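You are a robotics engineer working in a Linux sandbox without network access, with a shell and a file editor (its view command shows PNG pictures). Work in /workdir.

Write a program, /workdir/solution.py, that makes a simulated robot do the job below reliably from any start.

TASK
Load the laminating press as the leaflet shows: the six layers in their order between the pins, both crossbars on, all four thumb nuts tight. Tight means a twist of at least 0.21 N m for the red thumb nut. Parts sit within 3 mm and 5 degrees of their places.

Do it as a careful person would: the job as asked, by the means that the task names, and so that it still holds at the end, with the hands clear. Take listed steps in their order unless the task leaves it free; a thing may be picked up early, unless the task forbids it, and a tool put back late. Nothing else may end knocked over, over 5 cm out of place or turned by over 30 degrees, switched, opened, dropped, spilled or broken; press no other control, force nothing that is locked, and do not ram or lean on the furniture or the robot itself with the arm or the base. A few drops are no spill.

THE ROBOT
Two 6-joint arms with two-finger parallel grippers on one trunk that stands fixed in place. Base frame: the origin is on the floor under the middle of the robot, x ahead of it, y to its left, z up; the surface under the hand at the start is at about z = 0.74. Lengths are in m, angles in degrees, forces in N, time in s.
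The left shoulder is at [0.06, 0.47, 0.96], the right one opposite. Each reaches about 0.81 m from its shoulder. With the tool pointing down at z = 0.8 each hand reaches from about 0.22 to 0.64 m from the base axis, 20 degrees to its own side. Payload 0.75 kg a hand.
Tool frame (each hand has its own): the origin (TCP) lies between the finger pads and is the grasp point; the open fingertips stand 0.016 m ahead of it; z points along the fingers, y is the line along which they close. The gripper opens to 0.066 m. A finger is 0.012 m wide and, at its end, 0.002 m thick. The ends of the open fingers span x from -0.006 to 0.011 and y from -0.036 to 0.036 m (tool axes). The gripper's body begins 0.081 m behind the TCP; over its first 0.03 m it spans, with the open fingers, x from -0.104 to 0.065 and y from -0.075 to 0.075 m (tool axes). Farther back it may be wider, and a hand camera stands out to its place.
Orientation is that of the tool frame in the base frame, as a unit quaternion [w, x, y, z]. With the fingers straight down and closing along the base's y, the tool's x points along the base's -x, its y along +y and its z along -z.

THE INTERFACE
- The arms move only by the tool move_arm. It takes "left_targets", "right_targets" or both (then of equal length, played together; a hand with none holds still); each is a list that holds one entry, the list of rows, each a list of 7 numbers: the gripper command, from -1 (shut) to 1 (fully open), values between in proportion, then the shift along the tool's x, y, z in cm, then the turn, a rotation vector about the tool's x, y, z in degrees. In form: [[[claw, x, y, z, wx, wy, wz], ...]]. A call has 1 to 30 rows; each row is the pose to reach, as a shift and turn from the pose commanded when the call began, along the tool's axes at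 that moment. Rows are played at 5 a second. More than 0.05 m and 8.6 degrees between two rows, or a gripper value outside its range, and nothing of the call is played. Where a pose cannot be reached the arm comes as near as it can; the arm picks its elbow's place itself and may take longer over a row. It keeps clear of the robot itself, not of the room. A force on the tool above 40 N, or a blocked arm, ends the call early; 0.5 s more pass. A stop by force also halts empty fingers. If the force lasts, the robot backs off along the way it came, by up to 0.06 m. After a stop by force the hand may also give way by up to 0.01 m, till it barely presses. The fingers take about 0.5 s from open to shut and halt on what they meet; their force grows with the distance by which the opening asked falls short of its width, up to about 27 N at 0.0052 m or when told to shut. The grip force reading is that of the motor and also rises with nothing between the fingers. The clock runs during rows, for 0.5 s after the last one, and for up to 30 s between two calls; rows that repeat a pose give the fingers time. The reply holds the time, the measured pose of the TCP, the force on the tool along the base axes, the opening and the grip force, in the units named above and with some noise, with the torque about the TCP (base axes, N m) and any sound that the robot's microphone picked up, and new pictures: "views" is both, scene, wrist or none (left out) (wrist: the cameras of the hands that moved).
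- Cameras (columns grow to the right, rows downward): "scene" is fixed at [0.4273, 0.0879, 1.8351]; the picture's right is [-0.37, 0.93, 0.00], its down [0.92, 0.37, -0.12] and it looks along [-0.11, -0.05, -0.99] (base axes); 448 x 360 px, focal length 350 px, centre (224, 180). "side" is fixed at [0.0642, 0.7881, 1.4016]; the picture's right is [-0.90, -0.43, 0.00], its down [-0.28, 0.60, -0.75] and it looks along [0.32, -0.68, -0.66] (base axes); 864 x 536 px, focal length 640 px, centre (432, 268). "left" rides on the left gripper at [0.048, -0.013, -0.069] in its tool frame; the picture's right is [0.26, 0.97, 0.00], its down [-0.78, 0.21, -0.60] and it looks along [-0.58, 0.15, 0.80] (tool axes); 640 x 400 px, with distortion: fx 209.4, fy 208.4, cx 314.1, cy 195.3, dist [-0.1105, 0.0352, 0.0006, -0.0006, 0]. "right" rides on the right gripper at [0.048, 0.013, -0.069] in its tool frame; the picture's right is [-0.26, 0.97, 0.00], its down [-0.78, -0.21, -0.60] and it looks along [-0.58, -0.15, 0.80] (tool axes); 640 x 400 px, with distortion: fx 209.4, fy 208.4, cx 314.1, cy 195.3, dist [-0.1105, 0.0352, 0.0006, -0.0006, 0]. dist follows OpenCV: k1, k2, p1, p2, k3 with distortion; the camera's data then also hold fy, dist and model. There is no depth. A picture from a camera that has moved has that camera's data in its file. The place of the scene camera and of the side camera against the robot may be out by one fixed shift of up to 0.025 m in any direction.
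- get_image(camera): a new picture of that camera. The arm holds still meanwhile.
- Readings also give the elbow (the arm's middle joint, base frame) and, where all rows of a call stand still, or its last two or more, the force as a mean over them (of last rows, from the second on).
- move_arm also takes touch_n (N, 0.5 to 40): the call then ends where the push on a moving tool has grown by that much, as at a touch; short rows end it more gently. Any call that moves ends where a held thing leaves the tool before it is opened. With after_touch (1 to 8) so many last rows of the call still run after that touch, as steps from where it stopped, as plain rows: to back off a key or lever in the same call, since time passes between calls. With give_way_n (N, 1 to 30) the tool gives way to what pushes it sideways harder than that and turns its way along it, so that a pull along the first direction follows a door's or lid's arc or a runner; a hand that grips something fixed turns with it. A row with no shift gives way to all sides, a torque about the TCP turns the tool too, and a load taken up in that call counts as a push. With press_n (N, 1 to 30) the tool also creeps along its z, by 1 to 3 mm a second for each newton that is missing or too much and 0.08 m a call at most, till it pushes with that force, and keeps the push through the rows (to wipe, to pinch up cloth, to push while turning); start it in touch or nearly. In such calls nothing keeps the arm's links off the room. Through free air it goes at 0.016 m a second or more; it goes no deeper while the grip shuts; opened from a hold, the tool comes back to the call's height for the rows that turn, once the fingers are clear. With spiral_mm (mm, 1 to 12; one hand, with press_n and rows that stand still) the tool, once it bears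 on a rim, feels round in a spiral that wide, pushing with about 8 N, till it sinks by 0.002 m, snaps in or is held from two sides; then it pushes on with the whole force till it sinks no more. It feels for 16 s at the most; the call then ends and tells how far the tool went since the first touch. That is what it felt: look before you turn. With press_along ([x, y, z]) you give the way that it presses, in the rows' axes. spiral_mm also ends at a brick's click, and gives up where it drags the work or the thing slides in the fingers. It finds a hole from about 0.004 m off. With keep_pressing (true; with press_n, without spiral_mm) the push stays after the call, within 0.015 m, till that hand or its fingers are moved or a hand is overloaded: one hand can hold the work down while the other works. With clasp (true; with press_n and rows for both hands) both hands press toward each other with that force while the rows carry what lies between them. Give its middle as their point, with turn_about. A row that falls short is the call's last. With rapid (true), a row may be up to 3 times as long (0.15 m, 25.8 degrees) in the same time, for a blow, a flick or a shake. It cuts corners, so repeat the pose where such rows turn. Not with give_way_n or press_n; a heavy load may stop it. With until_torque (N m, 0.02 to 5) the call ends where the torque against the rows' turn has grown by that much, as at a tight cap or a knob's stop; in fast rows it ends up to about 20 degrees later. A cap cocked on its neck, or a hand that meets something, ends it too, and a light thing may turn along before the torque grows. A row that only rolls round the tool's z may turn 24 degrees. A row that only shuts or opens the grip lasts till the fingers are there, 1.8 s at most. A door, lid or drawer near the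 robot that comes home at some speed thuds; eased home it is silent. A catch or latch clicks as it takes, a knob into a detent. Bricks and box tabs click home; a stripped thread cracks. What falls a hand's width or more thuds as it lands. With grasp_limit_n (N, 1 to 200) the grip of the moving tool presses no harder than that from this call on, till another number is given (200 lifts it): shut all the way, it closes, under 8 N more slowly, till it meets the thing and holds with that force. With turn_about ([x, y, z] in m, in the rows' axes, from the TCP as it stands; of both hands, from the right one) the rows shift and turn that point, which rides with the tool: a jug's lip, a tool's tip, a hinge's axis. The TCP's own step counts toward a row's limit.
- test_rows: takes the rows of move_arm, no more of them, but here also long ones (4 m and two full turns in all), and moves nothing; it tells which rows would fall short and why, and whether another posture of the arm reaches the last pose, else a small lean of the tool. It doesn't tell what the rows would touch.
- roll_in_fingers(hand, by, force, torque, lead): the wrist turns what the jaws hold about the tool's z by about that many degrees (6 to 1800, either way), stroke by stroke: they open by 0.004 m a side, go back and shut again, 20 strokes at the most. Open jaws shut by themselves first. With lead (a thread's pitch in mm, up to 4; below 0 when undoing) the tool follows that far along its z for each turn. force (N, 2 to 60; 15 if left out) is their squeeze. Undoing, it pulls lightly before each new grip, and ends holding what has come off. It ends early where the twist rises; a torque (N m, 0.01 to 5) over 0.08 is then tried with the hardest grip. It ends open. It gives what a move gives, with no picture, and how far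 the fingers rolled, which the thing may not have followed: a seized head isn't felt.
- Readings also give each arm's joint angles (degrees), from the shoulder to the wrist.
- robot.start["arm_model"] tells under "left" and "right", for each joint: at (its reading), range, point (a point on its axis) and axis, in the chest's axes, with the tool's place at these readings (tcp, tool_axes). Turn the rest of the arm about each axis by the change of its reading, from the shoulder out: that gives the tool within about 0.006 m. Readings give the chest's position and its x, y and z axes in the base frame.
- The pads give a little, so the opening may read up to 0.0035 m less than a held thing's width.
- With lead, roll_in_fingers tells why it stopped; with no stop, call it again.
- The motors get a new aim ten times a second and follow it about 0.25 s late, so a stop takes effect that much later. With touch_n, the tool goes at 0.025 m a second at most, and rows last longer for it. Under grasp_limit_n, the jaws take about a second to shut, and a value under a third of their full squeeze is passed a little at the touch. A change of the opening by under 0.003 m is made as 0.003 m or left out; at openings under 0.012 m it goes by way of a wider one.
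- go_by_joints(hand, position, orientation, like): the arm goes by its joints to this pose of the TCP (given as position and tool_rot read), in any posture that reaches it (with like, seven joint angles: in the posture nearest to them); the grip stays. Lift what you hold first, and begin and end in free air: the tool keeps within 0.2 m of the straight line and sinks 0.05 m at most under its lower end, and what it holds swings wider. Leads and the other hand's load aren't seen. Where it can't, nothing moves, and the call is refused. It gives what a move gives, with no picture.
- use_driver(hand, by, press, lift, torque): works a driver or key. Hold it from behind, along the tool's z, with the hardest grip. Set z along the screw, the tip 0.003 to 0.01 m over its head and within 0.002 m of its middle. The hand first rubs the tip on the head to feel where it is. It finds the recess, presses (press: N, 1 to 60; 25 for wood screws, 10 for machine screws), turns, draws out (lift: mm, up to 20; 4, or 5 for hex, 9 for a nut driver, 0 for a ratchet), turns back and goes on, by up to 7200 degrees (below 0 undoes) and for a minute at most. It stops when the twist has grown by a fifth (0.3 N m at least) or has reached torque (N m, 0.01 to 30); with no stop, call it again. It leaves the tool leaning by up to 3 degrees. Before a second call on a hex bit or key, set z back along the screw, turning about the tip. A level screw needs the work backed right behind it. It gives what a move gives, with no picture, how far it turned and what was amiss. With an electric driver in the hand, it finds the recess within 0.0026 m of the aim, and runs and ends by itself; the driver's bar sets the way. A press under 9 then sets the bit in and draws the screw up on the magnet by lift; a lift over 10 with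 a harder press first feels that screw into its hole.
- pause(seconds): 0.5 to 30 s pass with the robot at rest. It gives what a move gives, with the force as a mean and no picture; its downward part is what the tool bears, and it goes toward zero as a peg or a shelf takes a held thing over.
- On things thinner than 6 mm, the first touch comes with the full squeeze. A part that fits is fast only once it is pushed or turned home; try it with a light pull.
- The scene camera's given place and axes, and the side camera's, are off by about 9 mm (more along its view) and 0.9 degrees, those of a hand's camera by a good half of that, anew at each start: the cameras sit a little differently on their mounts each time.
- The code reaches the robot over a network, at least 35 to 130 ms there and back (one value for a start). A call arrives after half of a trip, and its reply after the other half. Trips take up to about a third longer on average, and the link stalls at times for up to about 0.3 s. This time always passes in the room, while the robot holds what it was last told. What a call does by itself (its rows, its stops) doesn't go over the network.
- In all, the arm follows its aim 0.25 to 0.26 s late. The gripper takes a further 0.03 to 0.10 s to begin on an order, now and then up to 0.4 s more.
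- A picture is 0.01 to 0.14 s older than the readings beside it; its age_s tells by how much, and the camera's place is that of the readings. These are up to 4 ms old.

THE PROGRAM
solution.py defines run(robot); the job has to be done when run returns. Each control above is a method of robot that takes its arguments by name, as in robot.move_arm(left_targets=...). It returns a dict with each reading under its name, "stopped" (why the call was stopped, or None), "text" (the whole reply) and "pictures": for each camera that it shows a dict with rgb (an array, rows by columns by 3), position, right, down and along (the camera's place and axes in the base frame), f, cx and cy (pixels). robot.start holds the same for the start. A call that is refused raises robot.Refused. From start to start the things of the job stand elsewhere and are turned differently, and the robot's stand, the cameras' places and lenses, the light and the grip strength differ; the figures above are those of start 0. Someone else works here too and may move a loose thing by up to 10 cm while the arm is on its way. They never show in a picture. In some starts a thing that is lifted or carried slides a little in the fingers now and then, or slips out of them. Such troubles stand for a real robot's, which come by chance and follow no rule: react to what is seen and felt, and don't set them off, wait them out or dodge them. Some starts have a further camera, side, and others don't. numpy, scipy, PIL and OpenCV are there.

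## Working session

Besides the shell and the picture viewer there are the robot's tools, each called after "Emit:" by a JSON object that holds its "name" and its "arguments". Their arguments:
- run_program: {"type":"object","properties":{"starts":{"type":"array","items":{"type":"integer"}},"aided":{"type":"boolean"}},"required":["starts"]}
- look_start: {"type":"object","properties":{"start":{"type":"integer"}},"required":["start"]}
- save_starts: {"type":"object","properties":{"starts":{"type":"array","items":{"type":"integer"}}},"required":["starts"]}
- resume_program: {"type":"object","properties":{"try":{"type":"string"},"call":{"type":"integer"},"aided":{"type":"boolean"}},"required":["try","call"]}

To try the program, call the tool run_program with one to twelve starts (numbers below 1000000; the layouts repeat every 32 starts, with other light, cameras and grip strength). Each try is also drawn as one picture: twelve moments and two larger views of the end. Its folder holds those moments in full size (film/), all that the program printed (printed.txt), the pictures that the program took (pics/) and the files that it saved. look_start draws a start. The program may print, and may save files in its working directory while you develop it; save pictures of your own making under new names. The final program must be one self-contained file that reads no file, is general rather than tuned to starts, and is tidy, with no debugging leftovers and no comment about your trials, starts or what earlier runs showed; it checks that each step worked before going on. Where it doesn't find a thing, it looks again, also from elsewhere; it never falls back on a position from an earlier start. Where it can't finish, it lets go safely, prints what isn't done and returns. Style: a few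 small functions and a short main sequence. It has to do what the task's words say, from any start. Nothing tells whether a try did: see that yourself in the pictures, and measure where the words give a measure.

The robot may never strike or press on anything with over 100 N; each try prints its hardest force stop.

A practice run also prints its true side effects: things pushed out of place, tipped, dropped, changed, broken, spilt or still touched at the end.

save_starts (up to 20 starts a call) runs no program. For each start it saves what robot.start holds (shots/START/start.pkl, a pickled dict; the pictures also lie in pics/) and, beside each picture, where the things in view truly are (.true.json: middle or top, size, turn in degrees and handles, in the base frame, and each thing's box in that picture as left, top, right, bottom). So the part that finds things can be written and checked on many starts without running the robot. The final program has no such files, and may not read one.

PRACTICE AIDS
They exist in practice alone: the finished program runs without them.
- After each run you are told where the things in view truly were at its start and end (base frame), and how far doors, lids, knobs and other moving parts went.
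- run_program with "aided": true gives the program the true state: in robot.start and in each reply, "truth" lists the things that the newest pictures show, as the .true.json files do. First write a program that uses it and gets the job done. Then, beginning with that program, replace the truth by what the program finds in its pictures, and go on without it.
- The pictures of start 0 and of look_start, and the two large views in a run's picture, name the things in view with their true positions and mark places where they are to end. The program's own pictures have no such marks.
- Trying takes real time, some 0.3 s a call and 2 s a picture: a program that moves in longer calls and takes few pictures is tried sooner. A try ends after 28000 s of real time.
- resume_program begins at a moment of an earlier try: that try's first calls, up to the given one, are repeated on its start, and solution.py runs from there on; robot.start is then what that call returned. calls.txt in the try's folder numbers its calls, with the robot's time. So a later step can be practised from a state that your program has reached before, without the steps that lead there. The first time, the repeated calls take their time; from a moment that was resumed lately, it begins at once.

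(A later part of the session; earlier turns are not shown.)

Emit:
{"name": "run_program", "arguments": {"starts": [3,5,8,10,12,16,19,21,23,26,29,31], "aided": true}}

```text
start 3: the program ran to its end; ended at 930 s after 336 calls; force stops 0; side effects: none; picture: runs/039_start3/film.png
truly, at the start (base frame, m): press bed middle [0.465, 0.014, 0.8], turned -91.0 degrees; cork pad middle [0.469, 0.316, 0.756], turned -84.0 degrees; green backing strip middle [0.324, -0.252, 0.755], turned -90.0 degrees; plywood core middle [0.293, 0.368, 0.763], turned 113.0 degrees; white laminate strip middle [0.31, 0.299, 0.755], turned -84.0 degrees; cork pad middle [0.489, -0.254, 0.756], turned -90.0 degrees; black caul middle [0.371, -0.277, 0.764], turned -93.0 degrees; beech crossbar middle [0.621, 0.105, 0.749], turned -93.0 degrees; beech crossbar middle [0.593, -0.082, 0.749], turned -77.0 degrees; red thumb nut middle [0.64, 0.287, 0.749], turned -104.0 degrees; red thumb nut middle [0.577, 0.23, 0.749], turned -69.0 degrees; red thumb nut middle [0.574, -0.211, 0.749], turned 112.0 degrees; red thumb nut middle [0.6, -0.366, 0.749], turned 37.0 degrees; batten rest middle [0.409, -0.253, 0.747], turned -90.0 degrees; batten rest middle [0.39, 0.308, 0.747], turned -84.0 degrees; leaflet middle [0.771, -0.115, 0.873], turned -95.0 degrees
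truly, at the end (base frame, m): press bed middle [0.331, 0.038, 0.8], turned -91.0 degrees; cork pad middle [0.331, 0.039, 0.772], turned -91.0 degrees; green backing strip middle [0.331, 0.039, 0.776], turned 89.0 degrees; plywood core middle [0.331, 0.038, 0.784], turned 89.0 degrees; white laminate strip middle [0.331, 0.038, 0.793], turned -91.0 degrees; cork pad middle [0.331, 0.038, 0.796], turned -92.0 degrees; black caul middle [0.33, 0.038, 0.808], turned -91.0 degrees; beech crossbar middle [0.621, 0.105, 0.749], turned -93.0 degrees; beech crossbar middle [0.593, -0.082, 0.749], turned -77.0 degrees; red thumb nut middle [0.64, 0.287, 0.749], turned -104.0 degrees; red thumb nut middle [0.577, 0.23, 0.749], turned -69.0 degrees; red thumb nut middle [0.574, -0.211, 0.749], turned 112.0 degrees; red thumb nut middle [0.6, -0.366, 0.749], turned 37.0 degrees
The press is loaded and its four thumb nuts are tight.

start 5: the program ran to its end; ended at 1843 s after 680 calls; force stops 0; side effects: none; picture: runs/039_start5/film.png
truly, at the start (base frame, m): press bed middle [0.356, -0.015, 0.8], turned -89.0 degrees; cork pad middle [0.416, 0.304, 0.756], turned -91.0 degrees; green backing strip middle [0.271, -0.286, 0.755], turned -88.0 degrees; plywood core middle [0.33, 0.272, 0.761], turned 76.0 degrees; white laminate strip middle [0.257, 0.308, 0.755], turned -91.0 degrees; cork pad middle [0.436, -0.281, 0.756], turned -88.0 degrees; black caul middle [0.287, -0.36, 0.765], turned -112.0 degrees; beech crossbar middle [0.479, 0.089, 0.749], turned -83.0 degrees; beech crossbar middle [0.557, -0.083, 0.749], turned -82.0 degrees; red thumb nut middle [0.631, 0.316, 0.749], turned -123.0 degrees; red thumb nut middle [0.6,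 0.124, 0.749], turned -84.0 degrees; red thumb nut middle [0.566, -0.191, 0.749], turned -113.0 degrees; red thumb nut middle [0.549, -0.384, 0.749], turned 129.0 degrees; batten rest middle [0.356, -0.284, 0.747], turned -88.0 degrees; batten rest middle [0.337, 0.306, 0.747], turned -91.0 degrees
truly, at the end (base frame, m): press bed middle [0.355, -0.015, 0.8], turned -89.0 degrees; cork pad middle [0.356, -0.015, 0.772], turned -89.0 degrees; green backing strip middle [0.356, -0.014, 0.776], turned 91.0 degrees; plywood core middle [0.356, -0.015, 0.784], turned -89.0 degrees; white laminate strip middle [0.356, -0.015, 0.793], turned 91.0 degrees; cork pad middle [0.355, -0.015, 0.796], turned -89.0 degrees; black caul middle [0.33, -0.493, 0.749], turned -120.0 degrees; beech crossbar middle [0.479, 0.089, 0.749], turned -83.0 degrees; beech crossbar middle [0.557, -0.083, 0.749], turned -82.0 degrees; red thumb nut middle [0.631, 0.316, 0.749], turned -123.0 degrees; red thumb nut middle [0.6, 0.124, 0.749], turned -84.0 degrees; red thumb nut middle [0.566, -0.191, 0.749], turned -113.0 degrees; red thumb nut middle [0.549, -0.384, 0.749], turned 129.0 degrees
Stopped: the fingers missed the cork pad. Not loaded: cork pad, black caul, crossbar, crossbar, thumb nut, thumb nut, thumb nut, thumb nut. The thumb nuts are not all tight.

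start 8: the program ran to its end; ended at 1281 s after 479 calls; force stops 0; side effects: none; picture: runs/039_start8/film.png
truly, at the start (base frame, m): press bed middle [0.391, -0.003, 0.8], turned -82.0 degrees; cork pad middle [0.478, 0.324, 0.756], turned -78.0 degrees; green backing strip middle [0.304, -0.312, 0.755], turned -88.0 degrees; plywood core middle [0.335, 0.299, 0.763], turned -122.0 degrees; white laminate strip middle [0.321, 0.291, 0.755], turned -78.0 degrees; cork pad middle [0.469, -0.306, 0.756], turned -88.0 degrees; black caul middle [0.356, -0.338, 0.764], turned -58.0 degrees; beech crossbar middle [0.542, 0.093, 0.749], turned 112.0 degrees; beech crossbar middle [0.555, -0.1, 0.749], turned -116.0 degrees; red thumb nut middle [0.639, 0.25, 0.749], turned 160.0 degrees; red thumb nut middle [0.617, 0.187, 0.749], turned -75.0 degrees; red thumb nut middle [0.614, -0.244, 0.749], turned 32.0 degrees; red thumb nut middle [0.563, -0.338, 0.749], turned 136.0 degrees; batten rest middle [0.389, -0.309, 0.747], turned -88.0 degrees; batten rest middle [0.399, 0.308, 0.747], turned -78.0 degrees
truly, at the end (base frame, m): press bed middle [0.354, -0.003, 0.8], turned -68.0 degrees; cork pad middle [0.354, -0.003, 0.772], turned -68.0 degrees; green backing strip middle [0.354, -0.003, 0.776], turned -68.0 degrees; plywood core middle [0.354, -0.003, 0.784], turned 112.0 degrees; white laminate strip middle [0.354, -0.002, 0.793], turned -68.0 degrees; cork pad middle [0.354, -0.002, 0.796], turned -69.0 degrees; black caul middle [0.366, -0.484, 0.749], turned 1.0 degrees; beech crossbar middle [0.542, 0.093, 0.749], turned 112.0 degrees; beech crossbar middle [0.555, -0.1, 0.749], turned -116.0 degrees; red thumb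 nut middle [0.639, 0.25, 0.749], turned 160.0 degrees; red thumb nut middle [0.617, 0.187, 0.749], turned -75.0 degrees; red thumb nut middle [0.614, -0.244, 0.749], turned 32.0 degrees; red thumb nut middle [0.563, -0.338, 0.749], turned 136.0 degrees
Stopped: the cork pad is not where it was. Not loaded: cork pad, black caul, crossbar, crossbar, thumb nut, thumb nut, thumb nut, thumb nut. The thumb nuts are not all tight.

start 10: the program ran to its end; ended at 1115 s after 419 calls; force stops 0; side effects: none; picture: runs/039_start10/film.png
truly, at the start (base frame, m): press bed middle [0.401, 0.07, 0.8], turned 80.0 degrees; cork pad middle [0.526, 0.355, 0.756], turned -91.0 degrees; green backing strip middle [0.359, -0.259, 0.755], turned -79.0 degrees; plywood core middle [0.394, 0.361, 0.763], turned -129.0 degrees; white laminate strip middle [0.366, 0.357, 0.755], turned -91.0 degrees; cork pad middle [0.521, -0.228, 0.756], turned -79.0 degrees; black caul middle [0.415, -0.261, 0.764], turned -107.0 degrees; beech crossbar middle [0.544, 0.117, 0.749], turned -96.0 degrees; beech crossbar middle [0.574, -0.039, 0.749], turned -112.0 degrees; red thumb nut middle [0.693, 0.375, 0.749], turned -63.0 degrees; red thumb nut middle [0.678, 0.289, 0.749], turned 3.0 degrees; red thumb nut middle [0.667, -0.102, 0.749], turned -82.0 degrees; red thumb nut middle [0.641, -0.2, 0.749], turned -102.0 degrees; batten rest middle [0.442, -0.243, 0.747], turned -79.0 degrees; batten rest middle [0.446, 0.356, 0.747], turned -91.0 degrees
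truly, at the end (base frame, m): press bed middle [0.338, -0.018, 0.8], turned 88.0 degrees; cork pad middle [0.338, -0.018, 0.772], turned -92.0 degrees; green backing strip middle [0.338, -0.017, 0.776], turned -92.0 degrees; plywood core middle [0.339, -0.017, 0.784], turned 88.0 degrees; white laminate strip middle [0.338, -0.018, 0.793], turned -92.0 degrees; cork pad middle [0.338, -0.017, 0.796], turned -92.0 degrees; black caul middle [0.338, -0.018, 0.808], turned -92.0 degrees; beech crossbar middle [0.544, 0.117, 0.749], turned -96.0 degrees; beech crossbar middle [0.574, -0.039, 0.749], turned -112.0 degrees; red thumb nut middle [0.693, 0.375, 0.749], turned -63.0 degrees; red thumb nut middle [0.678, 0.289, 0.749], turned 3.0 degrees; red thumb nut middle [0.667, -0.102, 0.749], turned -82.0 degrees; red thumb nut middle [0.641, -0.2, 0.749], turned -102.0 degrees
The press is loaded and its four thumb nuts are tight.

start 12: the program ran to its end; ended at 1076 s after 409 calls; force stops 0; side effects: none; picture: runs/039_start12/film.png
truly, at the start (base frame, m): press bed middle [0.393, -0.017, 0.8], turned -99.0 degrees; cork pad middle [0.478, 0.3, 0.756], turned -79.0 degrees; green backing strip middle [0.311, -0.316, 0.755], turned -91.0 degrees; plywood core middle [0.351, 0.334, 0.763], turned -54.0 degrees; white laminate strip middle [0.321, 0.268, 0.755], turned -79.0 degrees; cork pad middle [0.476, -0.32, 0.756], turned -91.0 degrees; black caul middle [0.36, -0.344, 0.764], turned -67.0 degrees; beech crossbar middle [0.626, 0.062, 0.749], turned -94.0 degrees; beech crossbar middle [0.551, -0.014, 0.749], turned 112.0 degrees; red thumb nut middle [0.652, 0.282, 0.749], turned 12.0 degrees; red thumb nut middle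 [0.576, 0.257, 0.749], turned -67.0 degrees; red thumb nut middle [0.575, -0.129, 0.749], turned -129.0 degrees; red thumb nut middle [0.621, -0.299, 0.749], turned 86.0 degrees; batten rest middle [0.399, 0.284, 0.747], turned -79.0 degrees; batten rest middle [0.396, -0.318, 0.747], turned -91.0 degrees
truly, at the end (base frame, m): press bed middle [0.356, -0.009, 0.8], turned -110.0 degrees; cork pad middle [0.356, -0.01, 0.796], turned -110.0 degrees; green backing strip middle [0.357, -0.009, 0.776], turned -110.0 degrees; plywood core middle [0.356, -0.009, 0.784], turned -110.0 degrees; white laminate strip middle [0.356, -0.009, 0.793], turned -110.0 degrees; cork pad middle [0.356, -0.009, 0.772], turned -110.0 degrees; black caul middle [0.366, -0.496, 0.749], turned -1.0 degrees; beech crossbar middle [0.626, 0.062, 0.749], turned -94.0 degrees; beech crossbar middle [0.551, -0.014, 0.749], turned 112.0 degrees; red thumb nut middle [0.652, 0.282, 0.749], turned 12.0 degrees; red thumb nut middle [0.576, 0.257, 0.749], turned -67.0 degrees; red thumb nut middle [0.575, -0.129, 0.749], turned -129.0 degrees; red thumb nut middle [0.621, -0.299, 0.749], turned 86.0 degrees
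Stopped: the cork pad is not where it was. Not loaded: cork pad, black caul, crossbar, crossbar, thumb nut, thumb nut, thumb nut, thumb nut. The thumb nuts are not all tight.

start 16: the program ran to its end; ended at 1890 s after 716 calls; force stops 0; side effects: none; picture: runs/039_start16/film.png
truly, at the start (base frame, m): press bed middle [0.455, -0.056, 0.8], turned 97.0 degrees; cork pad middle [0.53, 0.226, 0.756], turned -94.0 degrees; green backing strip middle [0.378, -0.359, 0.755], turned -82.0 degrees; plywood core middle [0.442, 0.27, 0.762], turned 103.0 degrees; white laminate strip middle [0.37, 0.238, 0.755], turned -94.0 degrees; cork pad middle [0.542, -0.335, 0.756], turned -82.0 degrees; black caul middle [0.402, -0.43, 0.765], turned 60.0 degrees; beech crossbar middle [0.619, 0.036, 0.749], turned -79.0 degrees; beech crossbar middle [0.615, -0.134, 0.749], turned 64.0 degrees; red thumb nut middle [0.689, 0.186, 0.749], turned -65.0 degrees; red thumb nut middle [0.618, 0.197, 0.749], turned -87.0 degrees; red thumb nut middle [0.632, -0.255, 0.749], turned -82.0 degrees; red thumb nut middle [0.625, -0.38, 0.749], turned -75.0 degrees; batten rest middle [0.462, -0.347, 0.747], turned -82.0 degrees; batten rest middle [0.45, 0.232, 0.747], turned -94.0 degrees
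truly, at the end (base frame, m): press bed middle [0.37, -0.002, 0.8], turned 89.0 degrees; cork pad middle [0.37, -0.002, 0.796], turned -91.0 degrees; green backing strip middle [0.37, -0.002, 0.776], turned 89.0 degrees; plywood core middle [0.37, -0.001, 0.784], turned -91.0 degrees; white laminate strip middle [0.37, -0.001, 0.793], turned 89.0 degrees; cork pad middle [0.37, -0.002, 0.772], turned -91.0 degrees; black caul middle [0.449, -0.539, 0.749], turned 30.0 degrees; beech crossbar middle [0.619, 0.036, 0.749], turned -79.0 degrees; beech crossbar middle [0.615, -0.134, 0.749], turned 64.0 degrees; red thumb nut middle [0.689, 0.186, 0.749], turned -65.0 degrees; red thumb nut middle [0.618, 0.197, 0.749], turned -87.0 degrees; red thumb nut middle [0.632, -0.255, 0.749], turned -82.0 degrees; red thumb nut middle [0.625, -0.38, 0.749], turned -75.0 degrees
Stopped: the cork pad is not where it was. Not loaded: cork pad, black caul, crossbar, crossbar, thumb nut, thumb nut, thumb nut, thumb nut. The thumb nuts are not all tight.

start 19: the program ran to its end; ended at 895 s after 321 calls; force stops 0; side effects: none; picture: runs/039_start19/film.png
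truly, at the start (base frame, m): press bed middle [0.415, 0.041, 0.8], turned 84.0 degrees; cork pad middle [0.52, 0.393, 0.756], turned -81.0 degrees; green backing strip middle [0.362, -0.242, 0.755], turned -83.0 degrees; plywood core middle [0.395, 0.385, 0.763], turned -69.0 degrees; white laminate strip middle [0.362, 0.369, 0.755], turned -81.0 degrees; cork pad middle [0.526, -0.221, 0.756], turned -83.0 degrees; black caul middle [0.396, -0.318, 0.765], turned 125.0 degrees; beech crossbar middle [0.608, 0.088, 0.749], turned 165.0 degrees; beech crossbar middle [0.635, -0.058, 0.749], turned -71.0 degrees; red thumb nut middle [0.664, 0.326, 0.749], turned -109.0 degrees; red thumb nut middle [0.558, 0.191, 0.749], turned -105.0 degrees; red thumb nut middle [0.539, -0.071, 0.749], turned -99.0 degrees; red thumb nut middle [0.658, -0.208, 0.749], turned -57.0 degrees; batten rest middle [0.441, 0.381, 0.747], turned -81.0 degrees; batten rest middle [0.446, -0.231, 0.747], turned -83.0 degrees
truly, at the end (base frame, m): press bed middle [0.37, 0.015, 0.8], turned 84.0 degrees; cork pad middle [0.37, 0.015, 0.772], turned -96.0 degrees; green backing strip middle [0.37, 0.016, 0.776], turned -96.0 degrees; plywood core middle [0.37, 0.015, 0.784], turned -97.0 degrees; white laminate strip middle [0.37, 0.016, 0.793], turned -96.0 degrees; cork pad middle [0.37, 0.016, 0.796], turned -96.0 degrees; black caul middle [0.37, 0.016, 0.808], turned -96.0 degrees; beech crossbar middle [0.608, 0.088, 0.749], turned 165.0 degrees; beech crossbar middle [0.635, -0.058, 0.749], turned -71.0 degrees; red thumb nut middle [0.664, 0.326, 0.749], turned -109.0 degrees; red thumb nut middle [0.558, 0.191, 0.749], turned -105.0 degrees; red thumb nut middle [0.539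, -0.071, 0.749], turned -99.0 degrees; red thumb nut middle [0.658, -0.208, 0.749], turned -57.0 degrees
The press is loaded and its four thumb nuts are tight.

start 21: the program ran to its end; ended at 1162 s after 429 calls; force stops 0; side effects: none; picture: runs/039_start21/film.png
truly, at the start (base frame, m): press bed middle [0.38, -0.06, 0.8], turned -73.0 degrees; cork pad middle [0.468, 0.224, 0.756], turned -87.0 degrees; green backing strip middle [0.305, -0.373, 0.755], turned -86.0 degrees; plywood core middle [0.296, 0.228, 0.763], turned -86.0 degrees; white laminate strip middle [0.308, 0.215, 0.755], turned -87.0 degrees; cork pad middle [0.47, -0.361, 0.756], turned -86.0 degrees; black caul middle [0.291, -0.446, 0.765], turned -80.0 degrees; beech crossbar middle [0.581, 0.05, 0.749], turned 73.0 degrees; beech crossbar middle [0.56, -0.144, 0.749], turned -81.0 degrees; red thumb nut middle [0.631, 0.239, 0.749], turned -88.0 degrees; red thumb nut middle [0.554, 0.198, 0.749], turned 178.0 degrees; red thumb nut middle [0.589, -0.258, 0.749], turned -16.0 degrees; red thumb nut middle [0.582, -0.358, 0.749], turned -67.0 degrees; batten rest middle [0.388, 0.22, 0.747], turned -87.0 degrees; batten rest middle [0.39, -0.367, 0.747], turned -86.0 degrees
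truly, at the end (base frame, m): press bed middle [0.347, -0.015, 0.8], turned -81.0 degrees; cork pad middle [0.347, -0.016, 0.796], turned -81.0 degrees; green backing strip middle [0.348, -0.016, 0.776], turned -82.0 degrees; plywood core middle [0.348, -0.015, 0.784], turned -82.0 degrees; white laminate strip middle [0.348, -0.015, 0.793], turned -82.0 degrees; cork pad middle [0.348, -0.015, 0.772], turned -82.0 degrees; black caul middle [0.348, -0.015, 0.808], turned 99.0 degrees; beech crossbar middle [0.581, 0.05, 0.749], turned 73.0 degrees; beech crossbar middle [0.56, -0.144, 0.749], turned -81.0 degrees; red thumb nut middle [0.631, 0.239, 0.749], turned -88.0 degrees; red thumb nut middle [0.554, 0.198, 0.749], turned 178.0 degrees; red thumb nut middle [0.589, -0.258, 0.749], turned -16.0 degrees; red thumb nut middle [0.582, -0.358, 0.749], turned -67.0 degrees
The press is loaded and its four thumb nuts are tight.

start 23: the program ran to its end; ended at 1068 s after 391 calls; force stops 0; side effects: none; picture: runs/039_start23/film.png
truly, at the start (base frame, m): press bed middle [0.423, 0.003, 0.8], turned -99.0 degrees; cork pad middle [0.475, 0.287, 0.756], turned -85.0 degrees; green backing strip middle [0.327, -0.278, 0.755], turned -104.0 degrees; plywood core middle [0.317, 0.303, 0.763], turned 52.0 degrees; white laminate strip middle [0.316, 0.273, 0.755], turned -85.0 degrees; cork pad middle [0.487, -0.318, 0.756], turned -104.0 degrees; black caul middle [0.341, -0.258, 0.765], turned -118.0 degrees; beech crossbar middle [0.584, 0.097, 0.749], turned -90.0 degrees; beech crossbar middle [0.576, -0.096, 0.749], turned -86.0 degrees; red thumb nut middle [0.558, 0.344, 0.749], turned -97.0 degrees; red thumb nut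 middle [0.578, 0.264, 0.749], turned -71.0 degrees; red thumb nut middle [0.596, -0.212, 0.749], turned -91.0 degrees; red thumb nut middle [0.655, -0.298, 0.749], turned -66.0 degrees; batten rest middle [0.409, -0.299, 0.747], turned -104.0 degrees; batten rest middle [0.395, 0.28, 0.747], turned -85.0 degrees
truly, at the end (base frame, m): press bed middle [0.372, 0.003, 0.8], turned -117.0 degrees; cork pad middle [0.372, 0.003, 0.772], turned -117.0 degrees; green backing strip middle [0.372, 0.004, 0.776], turned 63.0 degrees; plywood core middle [0.372, 0.003, 0.784], turned 63.0 degrees; white laminate strip middle [0.353, 0.042, 0.795], turned -111.0 degrees; cork pad middle [0.487, -0.319, 0.756], turned -103.0 degrees; black caul middle [0.365, -0.47, 0.749], turned 179.0 degrees; beech crossbar middle [0.584, 0.097, 0.749], turned -90.0 degrees; beech crossbar middle [0.576, -0.096, 0.749], turned -86.0 degrees; red thumb nut middle [0.558, 0.344, 0.749], turned -97.0 degrees; red thumb nut middle [0.578, 0.264, 0.749], turned -71.0 degrees; red thumb nut middle [0.596, -0.212, 0.749], turned -91.0 degrees; red thumb nut middle [0.655, -0.298, 0.749], turned -66.0 degrees
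Stopped: no white laminate strip is in sight. Not loaded: white laminate strip, cork pad, black caul, crossbar, crossbar, thumb nut, thumb nut, thumb nut, thumb nut. The thumb nuts are not all tight.

start 26: the program ran to its end; ended at 852 s after 307 calls; force stops 0; side effects: none; picture: runs/039_start26/film.png
truly, at the start (base frame, m): press bed middle [0.351, -0.023, 0.8], turned 6.0 degrees; cork pad middle [0.421, 0.331, 0.756], turned -104.0 degrees; green backing strip middle [0.263, -0.238, 0.755], turned -94.0 degrees; plywood core middle [0.292, 0.218, 0.756], turned -104.0 degrees; white laminate strip middle [0.266, 0.371, 0.755], turned -104.0 degrees; cork pad middle [0.427, -0.251, 0.756], turned -94.0 degrees; black caul middle [0.29, -0.233, 0.765], turned 149.0 degrees; beech crossbar middle [0.527, 0.14, 0.749], turned -91.0 degrees; beech crossbar middle [0.528, -0.016, 0.749], turned -87.0 degrees; red thumb nut middle [0.601, 0.327, 0.749], turned -62.0 degrees; red thumb nut middle [0.434, 0.161, 0.749], turned -83.0 degrees; red thumb nut middle [0.521, -0.205, 0.749], turned -90.0 degrees; red thumb nut middle [0.584, -0.258, 0.749], turned -177.0 degrees; batten rest middle [0.348, -0.244, 0.747], turned -94.0 degrees; batten rest middle [0.343, 0.351, 0.747], turned -104.0 degrees; leaflet middle [0.69, 0.002, 0.873], turned -99.0 degrees
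truly, at the end (base frame, m): press bed middle [0.351, -0.023, 0.8], turned 6.0 degrees; cork pad middle [0.351, -0.023, 0.772], turned 6.0 degrees; green backing strip middle [0.351, -0.023, 0.776], turned -174.0 degrees; plywood core middle [0.351, -0.023, 0.784], turned 6.0 degrees; white laminate strip middle [0.351, -0.023, 0.793], turned 6.0 degrees; cork pad middle [0.351, -0.023, 0.796], turned -174.0 degrees; black caul middle [0.35, -0.024, 0.808], turned -174.0 degrees; beech crossbar middle [0.527, 0.14, 0.749], turned -91.0 degrees; beech crossbar middle [0.528, -0.016, 0.749], turned -87.0 degrees; red thumb nut middle [0.601, 0.327, 0.749], turned -62.0 degrees; red thumb nut middle [0.434, 0.161, 0.749], turned -83.0 degrees; red thumb nut middle [0.521, -0.205, 0.749], turned -90.0 degrees; red thumb nut middle [0.584, -0.258, 0.749], turned -177.0 degrees
The press is loaded and its four thumb nuts are tight.

start 29: the program ran to its end; ended at 1564 s after 583 calls; force stops 0; side effects: none; picture: runs/039_start29/film.png
truly, at the start (base frame, m): press bed middle [0.442, 0.052, 0.8], turned -78.0 degrees; cork pad middle [0.525, 0.358, 0.756], turned -87.0 degrees; green backing strip middle [0.366, -0.242, 0.755], turned -91.0 degrees; plywood core middle [0.437, 0.447, 0.759], turned 85.0 degrees; white laminate strip middle [0.365, 0.35, 0.755], turned -87.0 degrees; cork pad middle [0.531, -0.244, 0.756], turned -91.0 degrees; black caul middle [0.364, -0.322, 0.765], turned -57.0 degrees; beech crossbar middle [0.617, 0.151, 0.749], turned -101.0 degrees; beech crossbar middle [0.58, -0.052, 0.749], turned -85.0 degrees; red thumb nut middle [0.604, 0.394, 0.749], turned -107.0 degrees; red thumb nut middle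 [0.603, 0.256, 0.749], turned -99.0 degrees; red thumb nut middle [0.668, -0.179, 0.749], turned -91.0 degrees; red thumb nut middle [0.653, -0.12, 0.749], turned 159.0 degrees; batten rest middle [0.445, 0.354, 0.747], turned -87.0 degrees; batten rest middle [0.451, -0.243, 0.747], turned -91.0 degrees; leaflet middle [0.827, 0.154, 0.873], turned -107.0 degrees
truly, at the end (base frame, m): press bed middle [0.363, 0.006, 0.8], turned -90.0 degrees; cork pad middle [0.364, 0.006, 0.772], turned -90.0 degrees; green backing strip middle [0.364, 0.006, 0.776], turned -90.0 degrees; plywood core middle [0.364, 0.006, 0.784], turned -89.0 degrees; white laminate strip middle [0.364, 0.007, 0.793], turned -89.0 degrees; cork pad middle [0.353, -0.05, 0.808], turned -69.0 degrees; black caul middle [0.442, -0.457, 0.749], turned 31.0 degrees; beech crossbar middle [0.617, 0.151, 0.749], turned -101.0 degrees; beech crossbar middle [0.58, -0.052, 0.749], turned -85.0 degrees; red thumb nut middle [0.604, 0.394, 0.749], turned -107.0 degrees; red thumb nut middle [0.603, 0.256, 0.749], turned -99.0 degrees; red thumb nut middle [0.668, -0.179, 0.749], turned -91.0 degrees; red thumb nut middle [0.653, -0.12, 0.749], turned 159.0 degrees
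Stopped: the right arm was stopped on its way. Not loaded: cork pad, black caul, crossbar, crossbar, thumb nut, thumb nut, thumb nut, thumb nut. The thumb nuts are not all tight.

start 31: the program ran to its end; ended at 2322 s after 840 calls; force stops 0; side effects: none; picture: runs/039_start31/film.png
truly, at the start (base frame, m): press bed middle [0.44, -0.097, 0.8], turned -88.0 degrees; cork pad middle [0.515, 0.206, 0.756], turned -98.0 degrees; green backing strip middle [0.356, -0.4, 0.755], turned -103.0 degrees; plywood core middle [0.352, 0.205, 0.763], turned -117.0 degrees; white laminate strip middle [0.356, 0.227, 0.755], turned -98.0 degrees; cork pad middle [0.517, -0.437, 0.756], turned -103.0 degrees; black caul middle [0.398, -0.326, 0.765], turned -14.0 degrees; beech crossbar middle [0.618, -0.037, 0.749], turned -112.0 degrees; beech crossbar middle [0.6, -0.2, 0.749], turned -89.0 degrees; red thumb nut middle [0.643, 0.2, 0.749], turned -78.0 degrees; red thumb nut middle [0.615, 0.116, 0.749], turned -93.0 degrees; red thumb nut middle [0.616, -0.326, 0.749], turned -107.0 degrees; red thumb nut middle [0.685, -0.426, 0.749], turned 41.0 degrees; batten rest middle [0.436, 0.216, 0.747], turned -98.0 degrees; batten rest middle [0.439, -0.419, 0.747], turned -103.0 degrees
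truly, at the end (base frame, m): press bed middle [0.367, -0.014, 0.8], turned -91.0 degrees; cork pad middle [0.363, 0.007, 0.805], turned -73.0 degrees; green backing strip middle [0.367, -0.015, 0.776], turned 90.0 degrees; plywood core middle [0.367, -0.015, 0.784], turned -91.0 degrees; white laminate strip middle [0.366, -0.014, 0.793], turned -91.0 degrees; cork pad middle [0.367, -0.014, 0.772], turned -91.0 degrees; black caul middle [0.413, -0.571, 0.749], turned 0.0 degrees; beech crossbar middle [0.618, -0.037, 0.749], turned -112.0 degrees; beech crossbar middle [0.6, -0.2, 0.749], turned -89.0 degrees; red thumb nut middle [0.643, 0.2, 0.749], turned -78.0 degrees; red thumb nut middle [0.615, 0.116, 0.749], turned -93.0 degrees; red thumb nut middle [0.616, -0.326, 0.749], turned -107.0 degrees; red thumb nut middle [0.685, -0.426, 0.749], turned 41.0 degrees
Stopped: the cork pad is not where it was. Not loaded: cork pad, black caul, crossbar, crossbar, thumb nut, thumb nut, thumb nut, thumb nut. The thumb nuts are not all tight.
```

```bash
cd /workdir && for s in 5 8 12 16 23 29 31; do echo "== $s"; grep -E "DROPPED|FALLEN|TROUBLE|SLIDE|ASIDE|left the tool" runs/039_start$s/trace.txt | cut -c1-230 | awk '{k=$3" "$4" "$5; c[k]++; if (c[k]<=2) print}' ; done
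```

```text
== 5
84 v29: ASIDE black caul right <0.3440 -0.4840 0.7580 y60.0 t0.0> 0 <0.0030 0.0000 0.0060 y180.0 t0.0>
115 v33: DROPPED green backing strip <0.3567 -0.0966 0.9010 y-138.8 t1.4> [-88.42 16.01 130.80]
116 v33: TROUBLE the right arm was stopped on its way
130 v39: FALLEN green backing strip <0.3630 -0.1760 0.7560 y3.0 t0.0> 0.805 <0.3617 -0.1834 0.7418 y-176.5 t1.0> [-0.0095 -0.0139 1.00] [([0.346, -0.19, 0.741], 4.0, 0)]
132 v40: ASIDE cork pad right <0.5440 -0.4580 0.7450 y0.0 t0.0> 0 <0.0030 0.0000 0.0070 y180.0 t0.0>
156 v46: FALLEN green backing strip <0.3611 -0.1818 0.7396 y3.6 t0.0> 0.873 <0.3614 -0.1831 0.7415 y-176.7 t0.7> [-0.011 -0.0037 1.00] [([0.346, -0.19, 0.741], 4.0, 0)]
166 v51: ASIDE green backing strip right <0.5060 -0.5320 0.7420 y0.0 t0.0>
166 v51: ASIDE green backing strip left <0.5740 0.2780 0.7420 y90.0 t0.0>
166 v51: SLIDE green backing strip <0.3591 -0.1832 0.7577 y3.5 t0.0> [-0.026 -0.015 0.]
194 v61: SLIDE green backing strip <0.3393 -0.1862 0.7584 y3.5 t8.9> [-0. -0.03 0.]
231 v68: TROUBLE the fingers missed the green backing strip
276 v81: TROUBLE the fingers missed the green backing strip
368 v108: DROPPED plywood core <0.3707 -0.0016 0.9017 y90.9 t3.9> [6.02 0.24 131.47]
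369 v108: TROUBLE the left arm was stopped on its way
384 v114: FALLEN plywood core <0.3750 0.0460 0.7690 y108.0 t0.0> 0.862 <0.3782 0.0443 0.8141 y-73.0 t13.9> [-0.23 -0.0573 0.97] [([0.362, 0.038, 0.807], 107.0, 14)]
394 v119: FALLEN plywood core <0.3782 0.0443 0.8141 y-73.0 t13.9> 0.854 <0.3780 0.0442 0.8145 y-73.0 t13.9> [-0.23 -0.0634 0.97] [([0.362, 0.038, 0.807], 107.0, 14)]
394 v119: ASIDE plywood core left <0.5220 0.3080 0.7550 y90.0 t0.0> 4.57 <-0.0412 0.0000 0.0037 y-0.0 t24.0>
447 v130: DROPPED white laminate strip <0.3728 -0.0049 0.8999 y91.5 t0.8> [2.58 -2.63 129.51]
448 v130: TROUBLE the left arm was stopped on its way
463 v136: FALLEN white laminate strip <0.3690 0.0370 0.7560 y96.0 t0.0> 0.923 <0.3719 0.0363 0.8056 y95.6 t7.1> [0.12 0.0032 0.99] [([0.357, 0.029, 0.805], -85.0, 7)]
506 v146: DROPPED cork pad <0.3716 -0.0040 0.8571 y-88.4 t0.5> [2.61 -0.95 86.28]
507 v146: TROUBLE the right arm was stopped on its way
525 v152: FALLEN cork pad <0.3690 -0.0110 0.7590 y90.0 t0.0> 0.448 <0.3588 -0.2327 0.7675 y8.7 t54.5> [0.0396 0.81 0.58] [([0.356, -0.015, 0.772], -89.0, 0)]
525 v152: TROUBLE the cork pad is not where it was
551 v163: TROUBLE no cork pad is in sight
565 v169: FALLEN cork pad <0.3690 -0.0110 0.7590 y90.0 t0.0> 0.501 <0.3596 -0.2252 0.7751 y-176.8 t53.9> [0.0591 -0.81 0.59] [([0.356, -0.015, 0.772], -89.0, 0)]
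593 v177: TROUBLE the cork pad is not where it was
619 v188: TROUBLE no cork pad is in sight
== 8
105 v31: ASIDE black caul right <0.3780 -0.4540 0.7580 y0.0 t0.0> 0 <-0.0030 0.0000 0.0060 y-0.0 t0.0>
136 v36: DROPPED green backing strip <0.3766 0.0316 0.8427 y-69.7 t0.9> [3.15 -0.81 72.88]
137 v36: TROUBLE the right arm was stopped on its way
155 v42: FALLEN green backing strip <0.3810 0.0310 0.7560 y111.0 t0.0> 0.933 <0.3768 0.0276 0.7767 y110.8 t1.2> [0.0052 0.0207 1.00] [([0.354, -0.003, 0.776], -68.0, 0)]
171 v46: DROPPED plywood core <0.3838 0.0506 0.9008 y106.7 t0.5> [18.87 -14.77 130.32]
172 v46: TROUBLE the left arm was stopped on its way
187 v52: FALLEN plywood core <0.3660 0.1060 0.7690 y75.0 t0.0> 0.636 <0.3627 0.1008 0.8129 y75.1 t10.3> [0.16 -0.0759 0.98] [([0.339, 0.07, 0.812], -104.0, 149)]
197 v57: FALLEN plywood core <0.3627 0.1008 0.8129 y75.1 t10.3> 0.639 <0.3627 0.1011 0.8132 y-104.8 t12.1> [-0.18 0.10 0.98] [([0.339, 0.07, 0.812], -104.0, 149)]
197 v57: ASIDE plywood core left <0.3960 0.4860 0.7550 y0.0 t0.0> 3.25 <-0.0378 0.0000 0.0056 y-0.0 t6.0>
207 v58:   TEXT move_arm stopped in row 8 (left hand): the held thing left the tool; the commanded pose is now the measured one
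207 v58: TROUBLE the left arm was stopped on its way
233 v69: ASIDE plywood core left <0.4040 0.5800 0.7550 y0.0 t0.0> 4.5 <-0.0030 0.0310 -0.0075 y-0.0 t90.0>
337 v92: DROPPED cork pad <0.3737 0.0342 0.8557 y-69.4 t0.8> [6.57 0.80 85.45]
338 v92: TROUBLE the right arm was stopped on its way
356 v98: FALLEN cork pad <0.3840 0.0370 0.7590 y111.0 t0.0> 0.216 <0.3761 -0.1545 0.8327 y168.7 t42.2> [0.26 -0.62 0.74] [([0.354, -0.002, 0.796], -69.0, 0)]
356 v98: TROUBLE the cork pad is not where it was
382 v109: TROUBLE no cork pad is in sight
396 v115: FALLEN cork pad <0.3840 0.0370 0.7590 y111.0 t0.0> 0.199 <0.3986 -0.1614 0.8238 y-21.8 t52.2> [-0.45 0.65 0.61] [([0.354, -0.002, 0.796], -69.0, 0)]
396 v115: TROUBLE the cork pad is not where it was
422 v126: TROUBLE no cork pad is in sight
== 12
84 v29: ASIDE black caul right <0.3780 -0.4680 0.7580 y0.0 t0.0> 0 <-0.0030 0.0000 0.0060 y-0.0 t0.0>
175 v45: DROPPED plywood core <0.3644 0.0184 0.9016 y70.9 t1.6> [1.10 0.0644 131.05]
176 v45: TROUBLE the left arm was stopped on its way
191 v51: FALLEN plywood core <0.3840 0.0490 0.7690 y75.0 t0.0> 0.768 <0.3784 0.0421 0.8114 y-103.7 t11.4> [-0.19 0.037 0.98] [([0.371, 0.017, 0.804], -104.0, 11)]
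231 v61: DROPPED white laminate strip <0.3625 0.0163 0.8466 y70.3 t0.5> [-1.68 0.93 76.12]
232 v61: TROUBLE the left arm was stopped on its way
250 v67: FALLEN white laminate strip <0.3690 0.0280 0.7560 y72.0 t0.0> 0.886 <0.3635 0.0169 0.7943 y-109.3 t0.0> [-0.0001 0.0004 1.00] [([0.356, -0.01, 0.793], -110.0, 0)]
267 v72: DROPPED cork pad <0.3629 0.0150 0.8424 y70.7 t0.4> [-2.66 -0.16 71.58]
286 v78: FALLEN cork pad <0.3720 0.0310 0.7590 y72.0 t0.0> 0.377 <0.4001 0.2364 0.7700 y-167.7 t57.6> [0.0047 0.84 0.54] [([0.356, -0.009, 0.772], -110.0, 0)]
286 v78: TROUBLE the cork pad is not where it was
312 v89: TROUBLE no cork pad is in sight
326 v95: FALLEN cork pad <0.3720 0.0310 0.7590 y72.0 t0.0> 0.435 <0.3745 0.2302 0.7707 y12.1 t58.3> [-0.0013 -0.85 0.53] [([0.356, -0.009, 0.772], -110.0, 0)]
326 v95: TROUBLE the cork pad is not where it was
352 v106: TROUBLE no cork pad is in sight
== 16
84 v29: ASIDE black caul right <0.4580 -0.5200 0.7580 y30.0 t0.0> 0 <0.0030 0.0000 0.0060 y180.0 t0.0>
111 v33: DROPPED green backing strip <0.4619 -0.0260 0.9005 y97.3 t11.4> [10.95 1.57 130.17]
112 v33: TROUBLE the right arm was stopped on its way
127 v39: FALLEN green backing strip <0.4650 -0.0560 0.7560 y99.0 t0.0> 0.95 <0.4669 -0.0645 0.7977 y-81.8 t12.3> [0.21 -0.0099 0.98] [([0.457, -0.084, 0.796], -82.0, 12)]
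270 v63: DROPPED plywood core <0.3922 0.0327 0.8987 y91.3 t0.5> [20.11 -10.62 128.24]
271 v63: TROUBLE the left arm was stopped on its way
286 v69: FALLEN plywood core <0.4170 0.1450 0.7690 y57.0 t0.0> 0.799 <0.4340 0.1558 0.7968 y65.1 t25.9> [-0.44 -0.0069 0.90] [([0.423, 0.134, 0.79], 65.0, 26)]
311 v76: ASIDE white laminate strip left <0.4220 0.4180 0.7420 y0.0 t0.0> 0 <-0.0030 0.0000 0.0100 y-0.0 t0.0>
357 v82: DROPPED white laminate strip <0.3870 0.0318 0.9011 y92.6 t0.6> [12.91 -8.41 130.55]
358 v82: TROUBLE the left arm was stopped on its way
373 v88: FALLEN white laminate strip <0.4140 0.1660 0.7560 y75.0 t0.0> 0.927 <0.4217 0.1730 0.7810 y-100.4 t23.4> [0.40 0.0027 0.92] [([0.412, 0.154, 0.781], -101.0, 157)]
412 v98: DROPPED cork pad <0.3804 0.0150 0.8388 y89.1 t0.5> [-2.81 -0.44 68.85]
431 v104: FALLEN cork pad <0.3750 0.0280 0.7590 y87.0 t0.0> 0.525 <0.4378 0.1926 0.7498 y174.4 t53.4> [-0.0274 0.80 0.60] [([0.37, -0.002, 0.772], -91.0, 0)]
442 v109: FALLEN cork pad <0.4378 0.1926 0.7498 y174.4 t53.4> 0.501 <0.4471 0.1894 0.7587 y-4.2 t90.0> [-0.0001 1.00 0.0008] [([0.37, -0.002, 0.772], -91.0, 0)]
442 v109: ASIDE cork pad left <0.4480 0.3860 0.7450 y0.0 t0.0> 4.5 <0.0030 0.0310 -0.0025 y-180.0 t90.0>
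469 v116: TROUBLE the cork pad is not where it was
495 v127: TROUBLE no cork pad is in sight
520 v138: ASIDE cork pad left <0.4520 0.3860 0.7450 y0.0 t0.0> 4.5 <0.0030 0.0310 -0.0025 y-180.0 t90.0>
547 v145: TROUBLE the cork pad is not where it was
573 v156: TROUBLE no cork pad is in sight
== 23
104 v31: ASIDE black caul right <0.3860 -0.4520 0.7580 y0.0 t0.0> 0 <0.0030 0.0000 0.0060 y180.0 t0.0>
132 v35: DROPPED green backing strip <0.3843 -0.0050 0.9024 y-114.1 t0.4> [-21.69 -13.84 132.12]
133 v35: TROUBLE the right arm was stopped on its way
148 v41: FALLEN green backing strip <0.3660 -0.1100 0.7560 y75.0 t0.0> 0.905 <0.3637 -0.1176 0.8045 y74.6 t38.4> [0.62 0.0041 0.78] [([0.351, -0.134, 0.803], -107.0, 39)]
189 v50: DROPPED plywood core <0.3831 0.0367 0.9007 y74.6 t0.0> [15.45 5.82 130.58]
190 v50: TROUBLE the left arm was stopped on its way
205 v56: FALLEN plywood core <0.4200 0.0790 0.7690 y75.0 t0.0> 0.856 <0.4127 0.0534 0.8154 y-106.1 t16.3> [-0.20 0.20 0.96] [([0.406, 0.036, 0.808], -107.0, 164)]
242 v65: DROPPED white laminate strip <0.3797 0.0192 0.9001 y64.8 t0.7> [-1.81 0.72 130.02]
243 v65: TROUBLE the left arm was stopped on its way
258 v71: FALLEN white laminate strip <0.3690 0.0670 0.7560 y66.0 t0.0> 0.868 <0.3705 0.0536 0.8087 y-115.0 t29.0> [-0.15 0.46 0.88] [([0.362, 0.036, 0.808], -116.0, 29)]
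265 v72:   TEXT move_arm stopped in row 7 (left hand): the held thing left the tool; the commanded pose is now the measured one
283 v78: FALLEN white laminate strip <0.3625 0.0590 0.7540 y-115.3 t0.0> 0.441 <0.3631 0.0582 0.7951 y70.0 t68.9> [0.0185 0.93 -0.36] [([0.353, 0.042, 0.795], -111.0, 70)]
283 v78: TROUBLE the white laminate strip is not where it was
309 v89: TROUBLE no white laminate strip is in sight
323 v95: TROUBLE the white laminate strip is not where it was
349 v106: TROUBLE no white laminate strip is in sight
== 29
122 v33: ASIDE black caul right <0.4480 -0.4500 0.7580 y30.0 t0.0> 0 <-0.0030 0.0000 0.0060 y-0.0 t0.0>
149 v37: DROPPED green backing strip <0.3828 -0.0151 0.9004 y-90.6 t0.9> [-29.41 -5.20 129.87]
150 v37: TROUBLE the right arm was stopped on its way
165 v43: FALLEN green backing strip <0.4290 -0.1790 0.7560 y105.0 t0.0> 0.969 <0.4297 -0.1797 0.7605 y-75.9 t10.7> [-0.18 0.0431 0.98] [([0.418, -0.186, 0.76], -75.0, 11)]
207 v52: DROPPED plywood core <0.3883 0.0253 0.9009 y94.4 t3.5> [11.46 -10.64 130.44]
208 v52: TROUBLE the left arm was stopped on its way
223 v58: FALLEN plywood core <0.3870 0.0580 0.7690 y111.0 t0.0> 0.842 <0.3893 0.0522 0.8130 y111.7 t16.0> [0.24 0.14 0.96] [([0.373, 0.046, 0.805], -67.0, 16)]
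250 v64: TROUBLE the plywood core does not lie in its place
265 v70: FALLEN plywood core <0.3750 0.0550 0.7690 y90.0 t0.0> 0.828 <0.3772 0.0478 0.8121 y89.1 t11.4> [0.20 -0.0013 0.98] [([0.363, 0.042, 0.804], -90.0, 12)]
305 v79: DROPPED white laminate strip <0.3927 0.0554 0.9021 y90.3 t0.4> [41.59 -15.58 131.23]
306 v79: TROUBLE the left arm was stopped on its way
321 v85: FALLEN white laminate strip <0.4290 0.1990 0.7560 y90.0 t0.0> 0.881 <0.4307 0.1999 0.7614 y-90.3 t11.3> [0.20 -0.0055 0.98] [([0.413, 0.192, 0.761], -89.0, 11)]
364 v94: DROPPED cork pad <0.3806 0.0113 0.9016 y-90.5 t0.4> [-2.44 -3.75 130.42]
365 v94: TROUBLE the right arm was stopped on its way
380 v100: FALLEN cork pad <0.3630 -0.0380 0.7590 y135.0 t0.0> 0.516 <0.4456 -0.1751 0.7468 y-1.4 t64.3> [0.0234 0.90 0.43] [([0.351, -0.045, 0.8], -44.0, 162)]
390 v105: FALLEN cork pad <0.4456 -0.1751 0.7468 y-1.4 t64.3> 0.561 <0.4683 -0.1745 0.7440 y178.2 t79.4> [-0.0034 0.98 0.18] [([0.351, -0.045, 0.8], -44.0, 162)]
390 v105: ASIDE cork pad right <0.6120 -0.4120 0.7450 y60.0 t0.0> 4.5 <0.0030 0.0310 -0.0025 y-180.0 t90.0>
416 v111: TROUBLE the cork pad is not where it was
441 v122: TROUBLE no cork pad is in sight
465 v133: ASIDE cork pad right <0.6120 -0.4160 0.7450 y60.0 t0.0> 4.5 <-0.0030 -0.0310 -0.0025 y0.0 t90.0>
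491 v139: TROUBLE the cork pad is not where it was
516 v150: TROUBLE no cork pad is in sight
580 v175:   TEXT move_arm stopped in row 9 (right hand): the held thing left the tool; the commanded pose is now the measured one
== 31
66 v23: DROPPED cork pad <0.4696 -0.0869 0.9001 y-87.8 t0.4> [4.02 0.64 129.60]
67 v23: TROUBLE the right arm was stopped on its way
82 v29: FALLEN cork pad <0.4692 -0.0903 0.7540 y92.3 t0.0> 0.775 <0.4531 -0.1024 0.7953 y91.2 t82.6> [0. 0.99 0.13] [([0.422, -0.109, 0.795], -89.0, 101)]
92 v34: FALLEN cork pad <0.4531 -0.1024 0.7953 y91.2 t82.6> 0.785 <0.4550 -0.1023 0.7958 y-88.8 t78.6> [0.0024 -0.98 0.20] [([0.422, -0.109, 0.795], -89.0, 101)]
92 v34: ASIDE cork pad right <0.4540 -0.5580 0.7450 y0.0 t0.0> 4.5 <-0.0030 -0.0310 -0.0025 y0.0 t90.0>
145 v48: ASIDE black caul right <0.5160 -0.5580 0.7580 y0.0 t0.0> 0 <-0.0030 0.0000 0.0060 y-0.0 t0.0>
153 v49:   TEXT move_arm stopped in row 7 (right hand): the held thing left the tool; the commanded pose is now the measured one
153 v49: TROUBLE the right arm was stopped on its way
170 v56: FALLEN black caul <0.4470 -0.2956 0.7604 y166.3 t14.6> 0.634 <0.4370 -0.2975 0.7628 y-13.3 t3.3> [-0.0089 0.0569 1.00] [([0.398, -0.326, 0.765], -14.0, 0)]
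170 v56: ASIDE black caul right <0.4480 -0.5660 0.7580 y0.0 t0.0> 2.48 <0.0198 -0.0009 0.0038 y180.0 t5.0>
200 v60: DROPPED green backing strip <0.4692 -0.0965 0.9008 y-87.7 t0.3> [-5.38 1.18 130.30]
216 v66: FALLEN green backing strip <0.4980 -0.1370 0.7560 y63.0 t0.0> 0.775 <0.4880 -0.1389 0.7945 y62.5 t51.1> [-0.0034 0.78 -0.63] [([0.456, -0.145, 0.795], -118.0, 51)]
226 v71: FALLEN green backing strip <0.4866 -0.1382 0.7957 y62.5 t51.1> 0.795 <0.4881 -0.1390 0.7944 y62.4 t51.1> [-0.0036 0.78 -0.63] [([0.456, -0.145, 0.795], -118.0, 51)]
226 v71: ASIDE green backing strip right <0.6380 -0.5400 0.7420 y60.0 t0.0> 8.23 <-0.0450 -0.0310 -0.0010 y0.0 t90.0>
245 v74: TROUBLE the fingers missed the green backing strip
273 v85: ASIDE green backing strip right <0.6380 -0.5400 0.7420 y60.0 t0.0> 8.23 <-0.0450 -0.0310 -0.0010 y0.0 t90.0>
384 v104: ASIDE plywood core left <0.4420 0.3860 0.7550 y0.0 t0.0> 0 <-0.0030 0.0000 0.0060 y-0.0 t0.0>
394 v105:   TEXT move_arm heard: thud | stopped in row 24 (left hand): the held thing left the tool; the commanded pose is now the measured one
394 v105: TROUBLE the left arm was stopped on its way
407 v111: FALLEN plywood core <0.4320 0.3520 0.7690 y165.0 t0.0> 0.842 <0.4381 0.3602 0.7546 y163.7 t2.0> [-0.0049 0.0343 1.00] [([0.409, 0.354, 0.747], -17.0, 0)]
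422 v114: DROPPED plywood core <0.4046 -0.0360 0.8712 y92.9 t11.2> [-7.43 0.15 101.04]
423 v114: TROUBLE the left arm was stopped on its way
441 v120: FALLEN plywood core <0.4080 -0.0230 0.7690 y93.0 t0.0> 0.759 <0.4044 -0.0284 0.7926 y-87.2 t1.0> [-0.0017 0.017 1.00] [([0.375, -0.035, 0.784], -88.0, 0)]
555 v134: ASIDE white laminate strip left <0.4420 0.3860 0.7420 y0.0 t0.0> 0 <-0.0030 0.0000 0.0100 y-0.0 t0.0>
690 v153: DROPPED cork pad <0.3962 -0.0104 0.9003 y89.8 t0.2> [-2.40 -0.0159 130.30]
706 v159: TROUBLE the cork pad is not where it was
732 v170: TROUBLE no cork pad is in sight
746 v176: TROUBLE the cork pad is not where it was
772 v187: TROUBLE no cork pad is in sight
```

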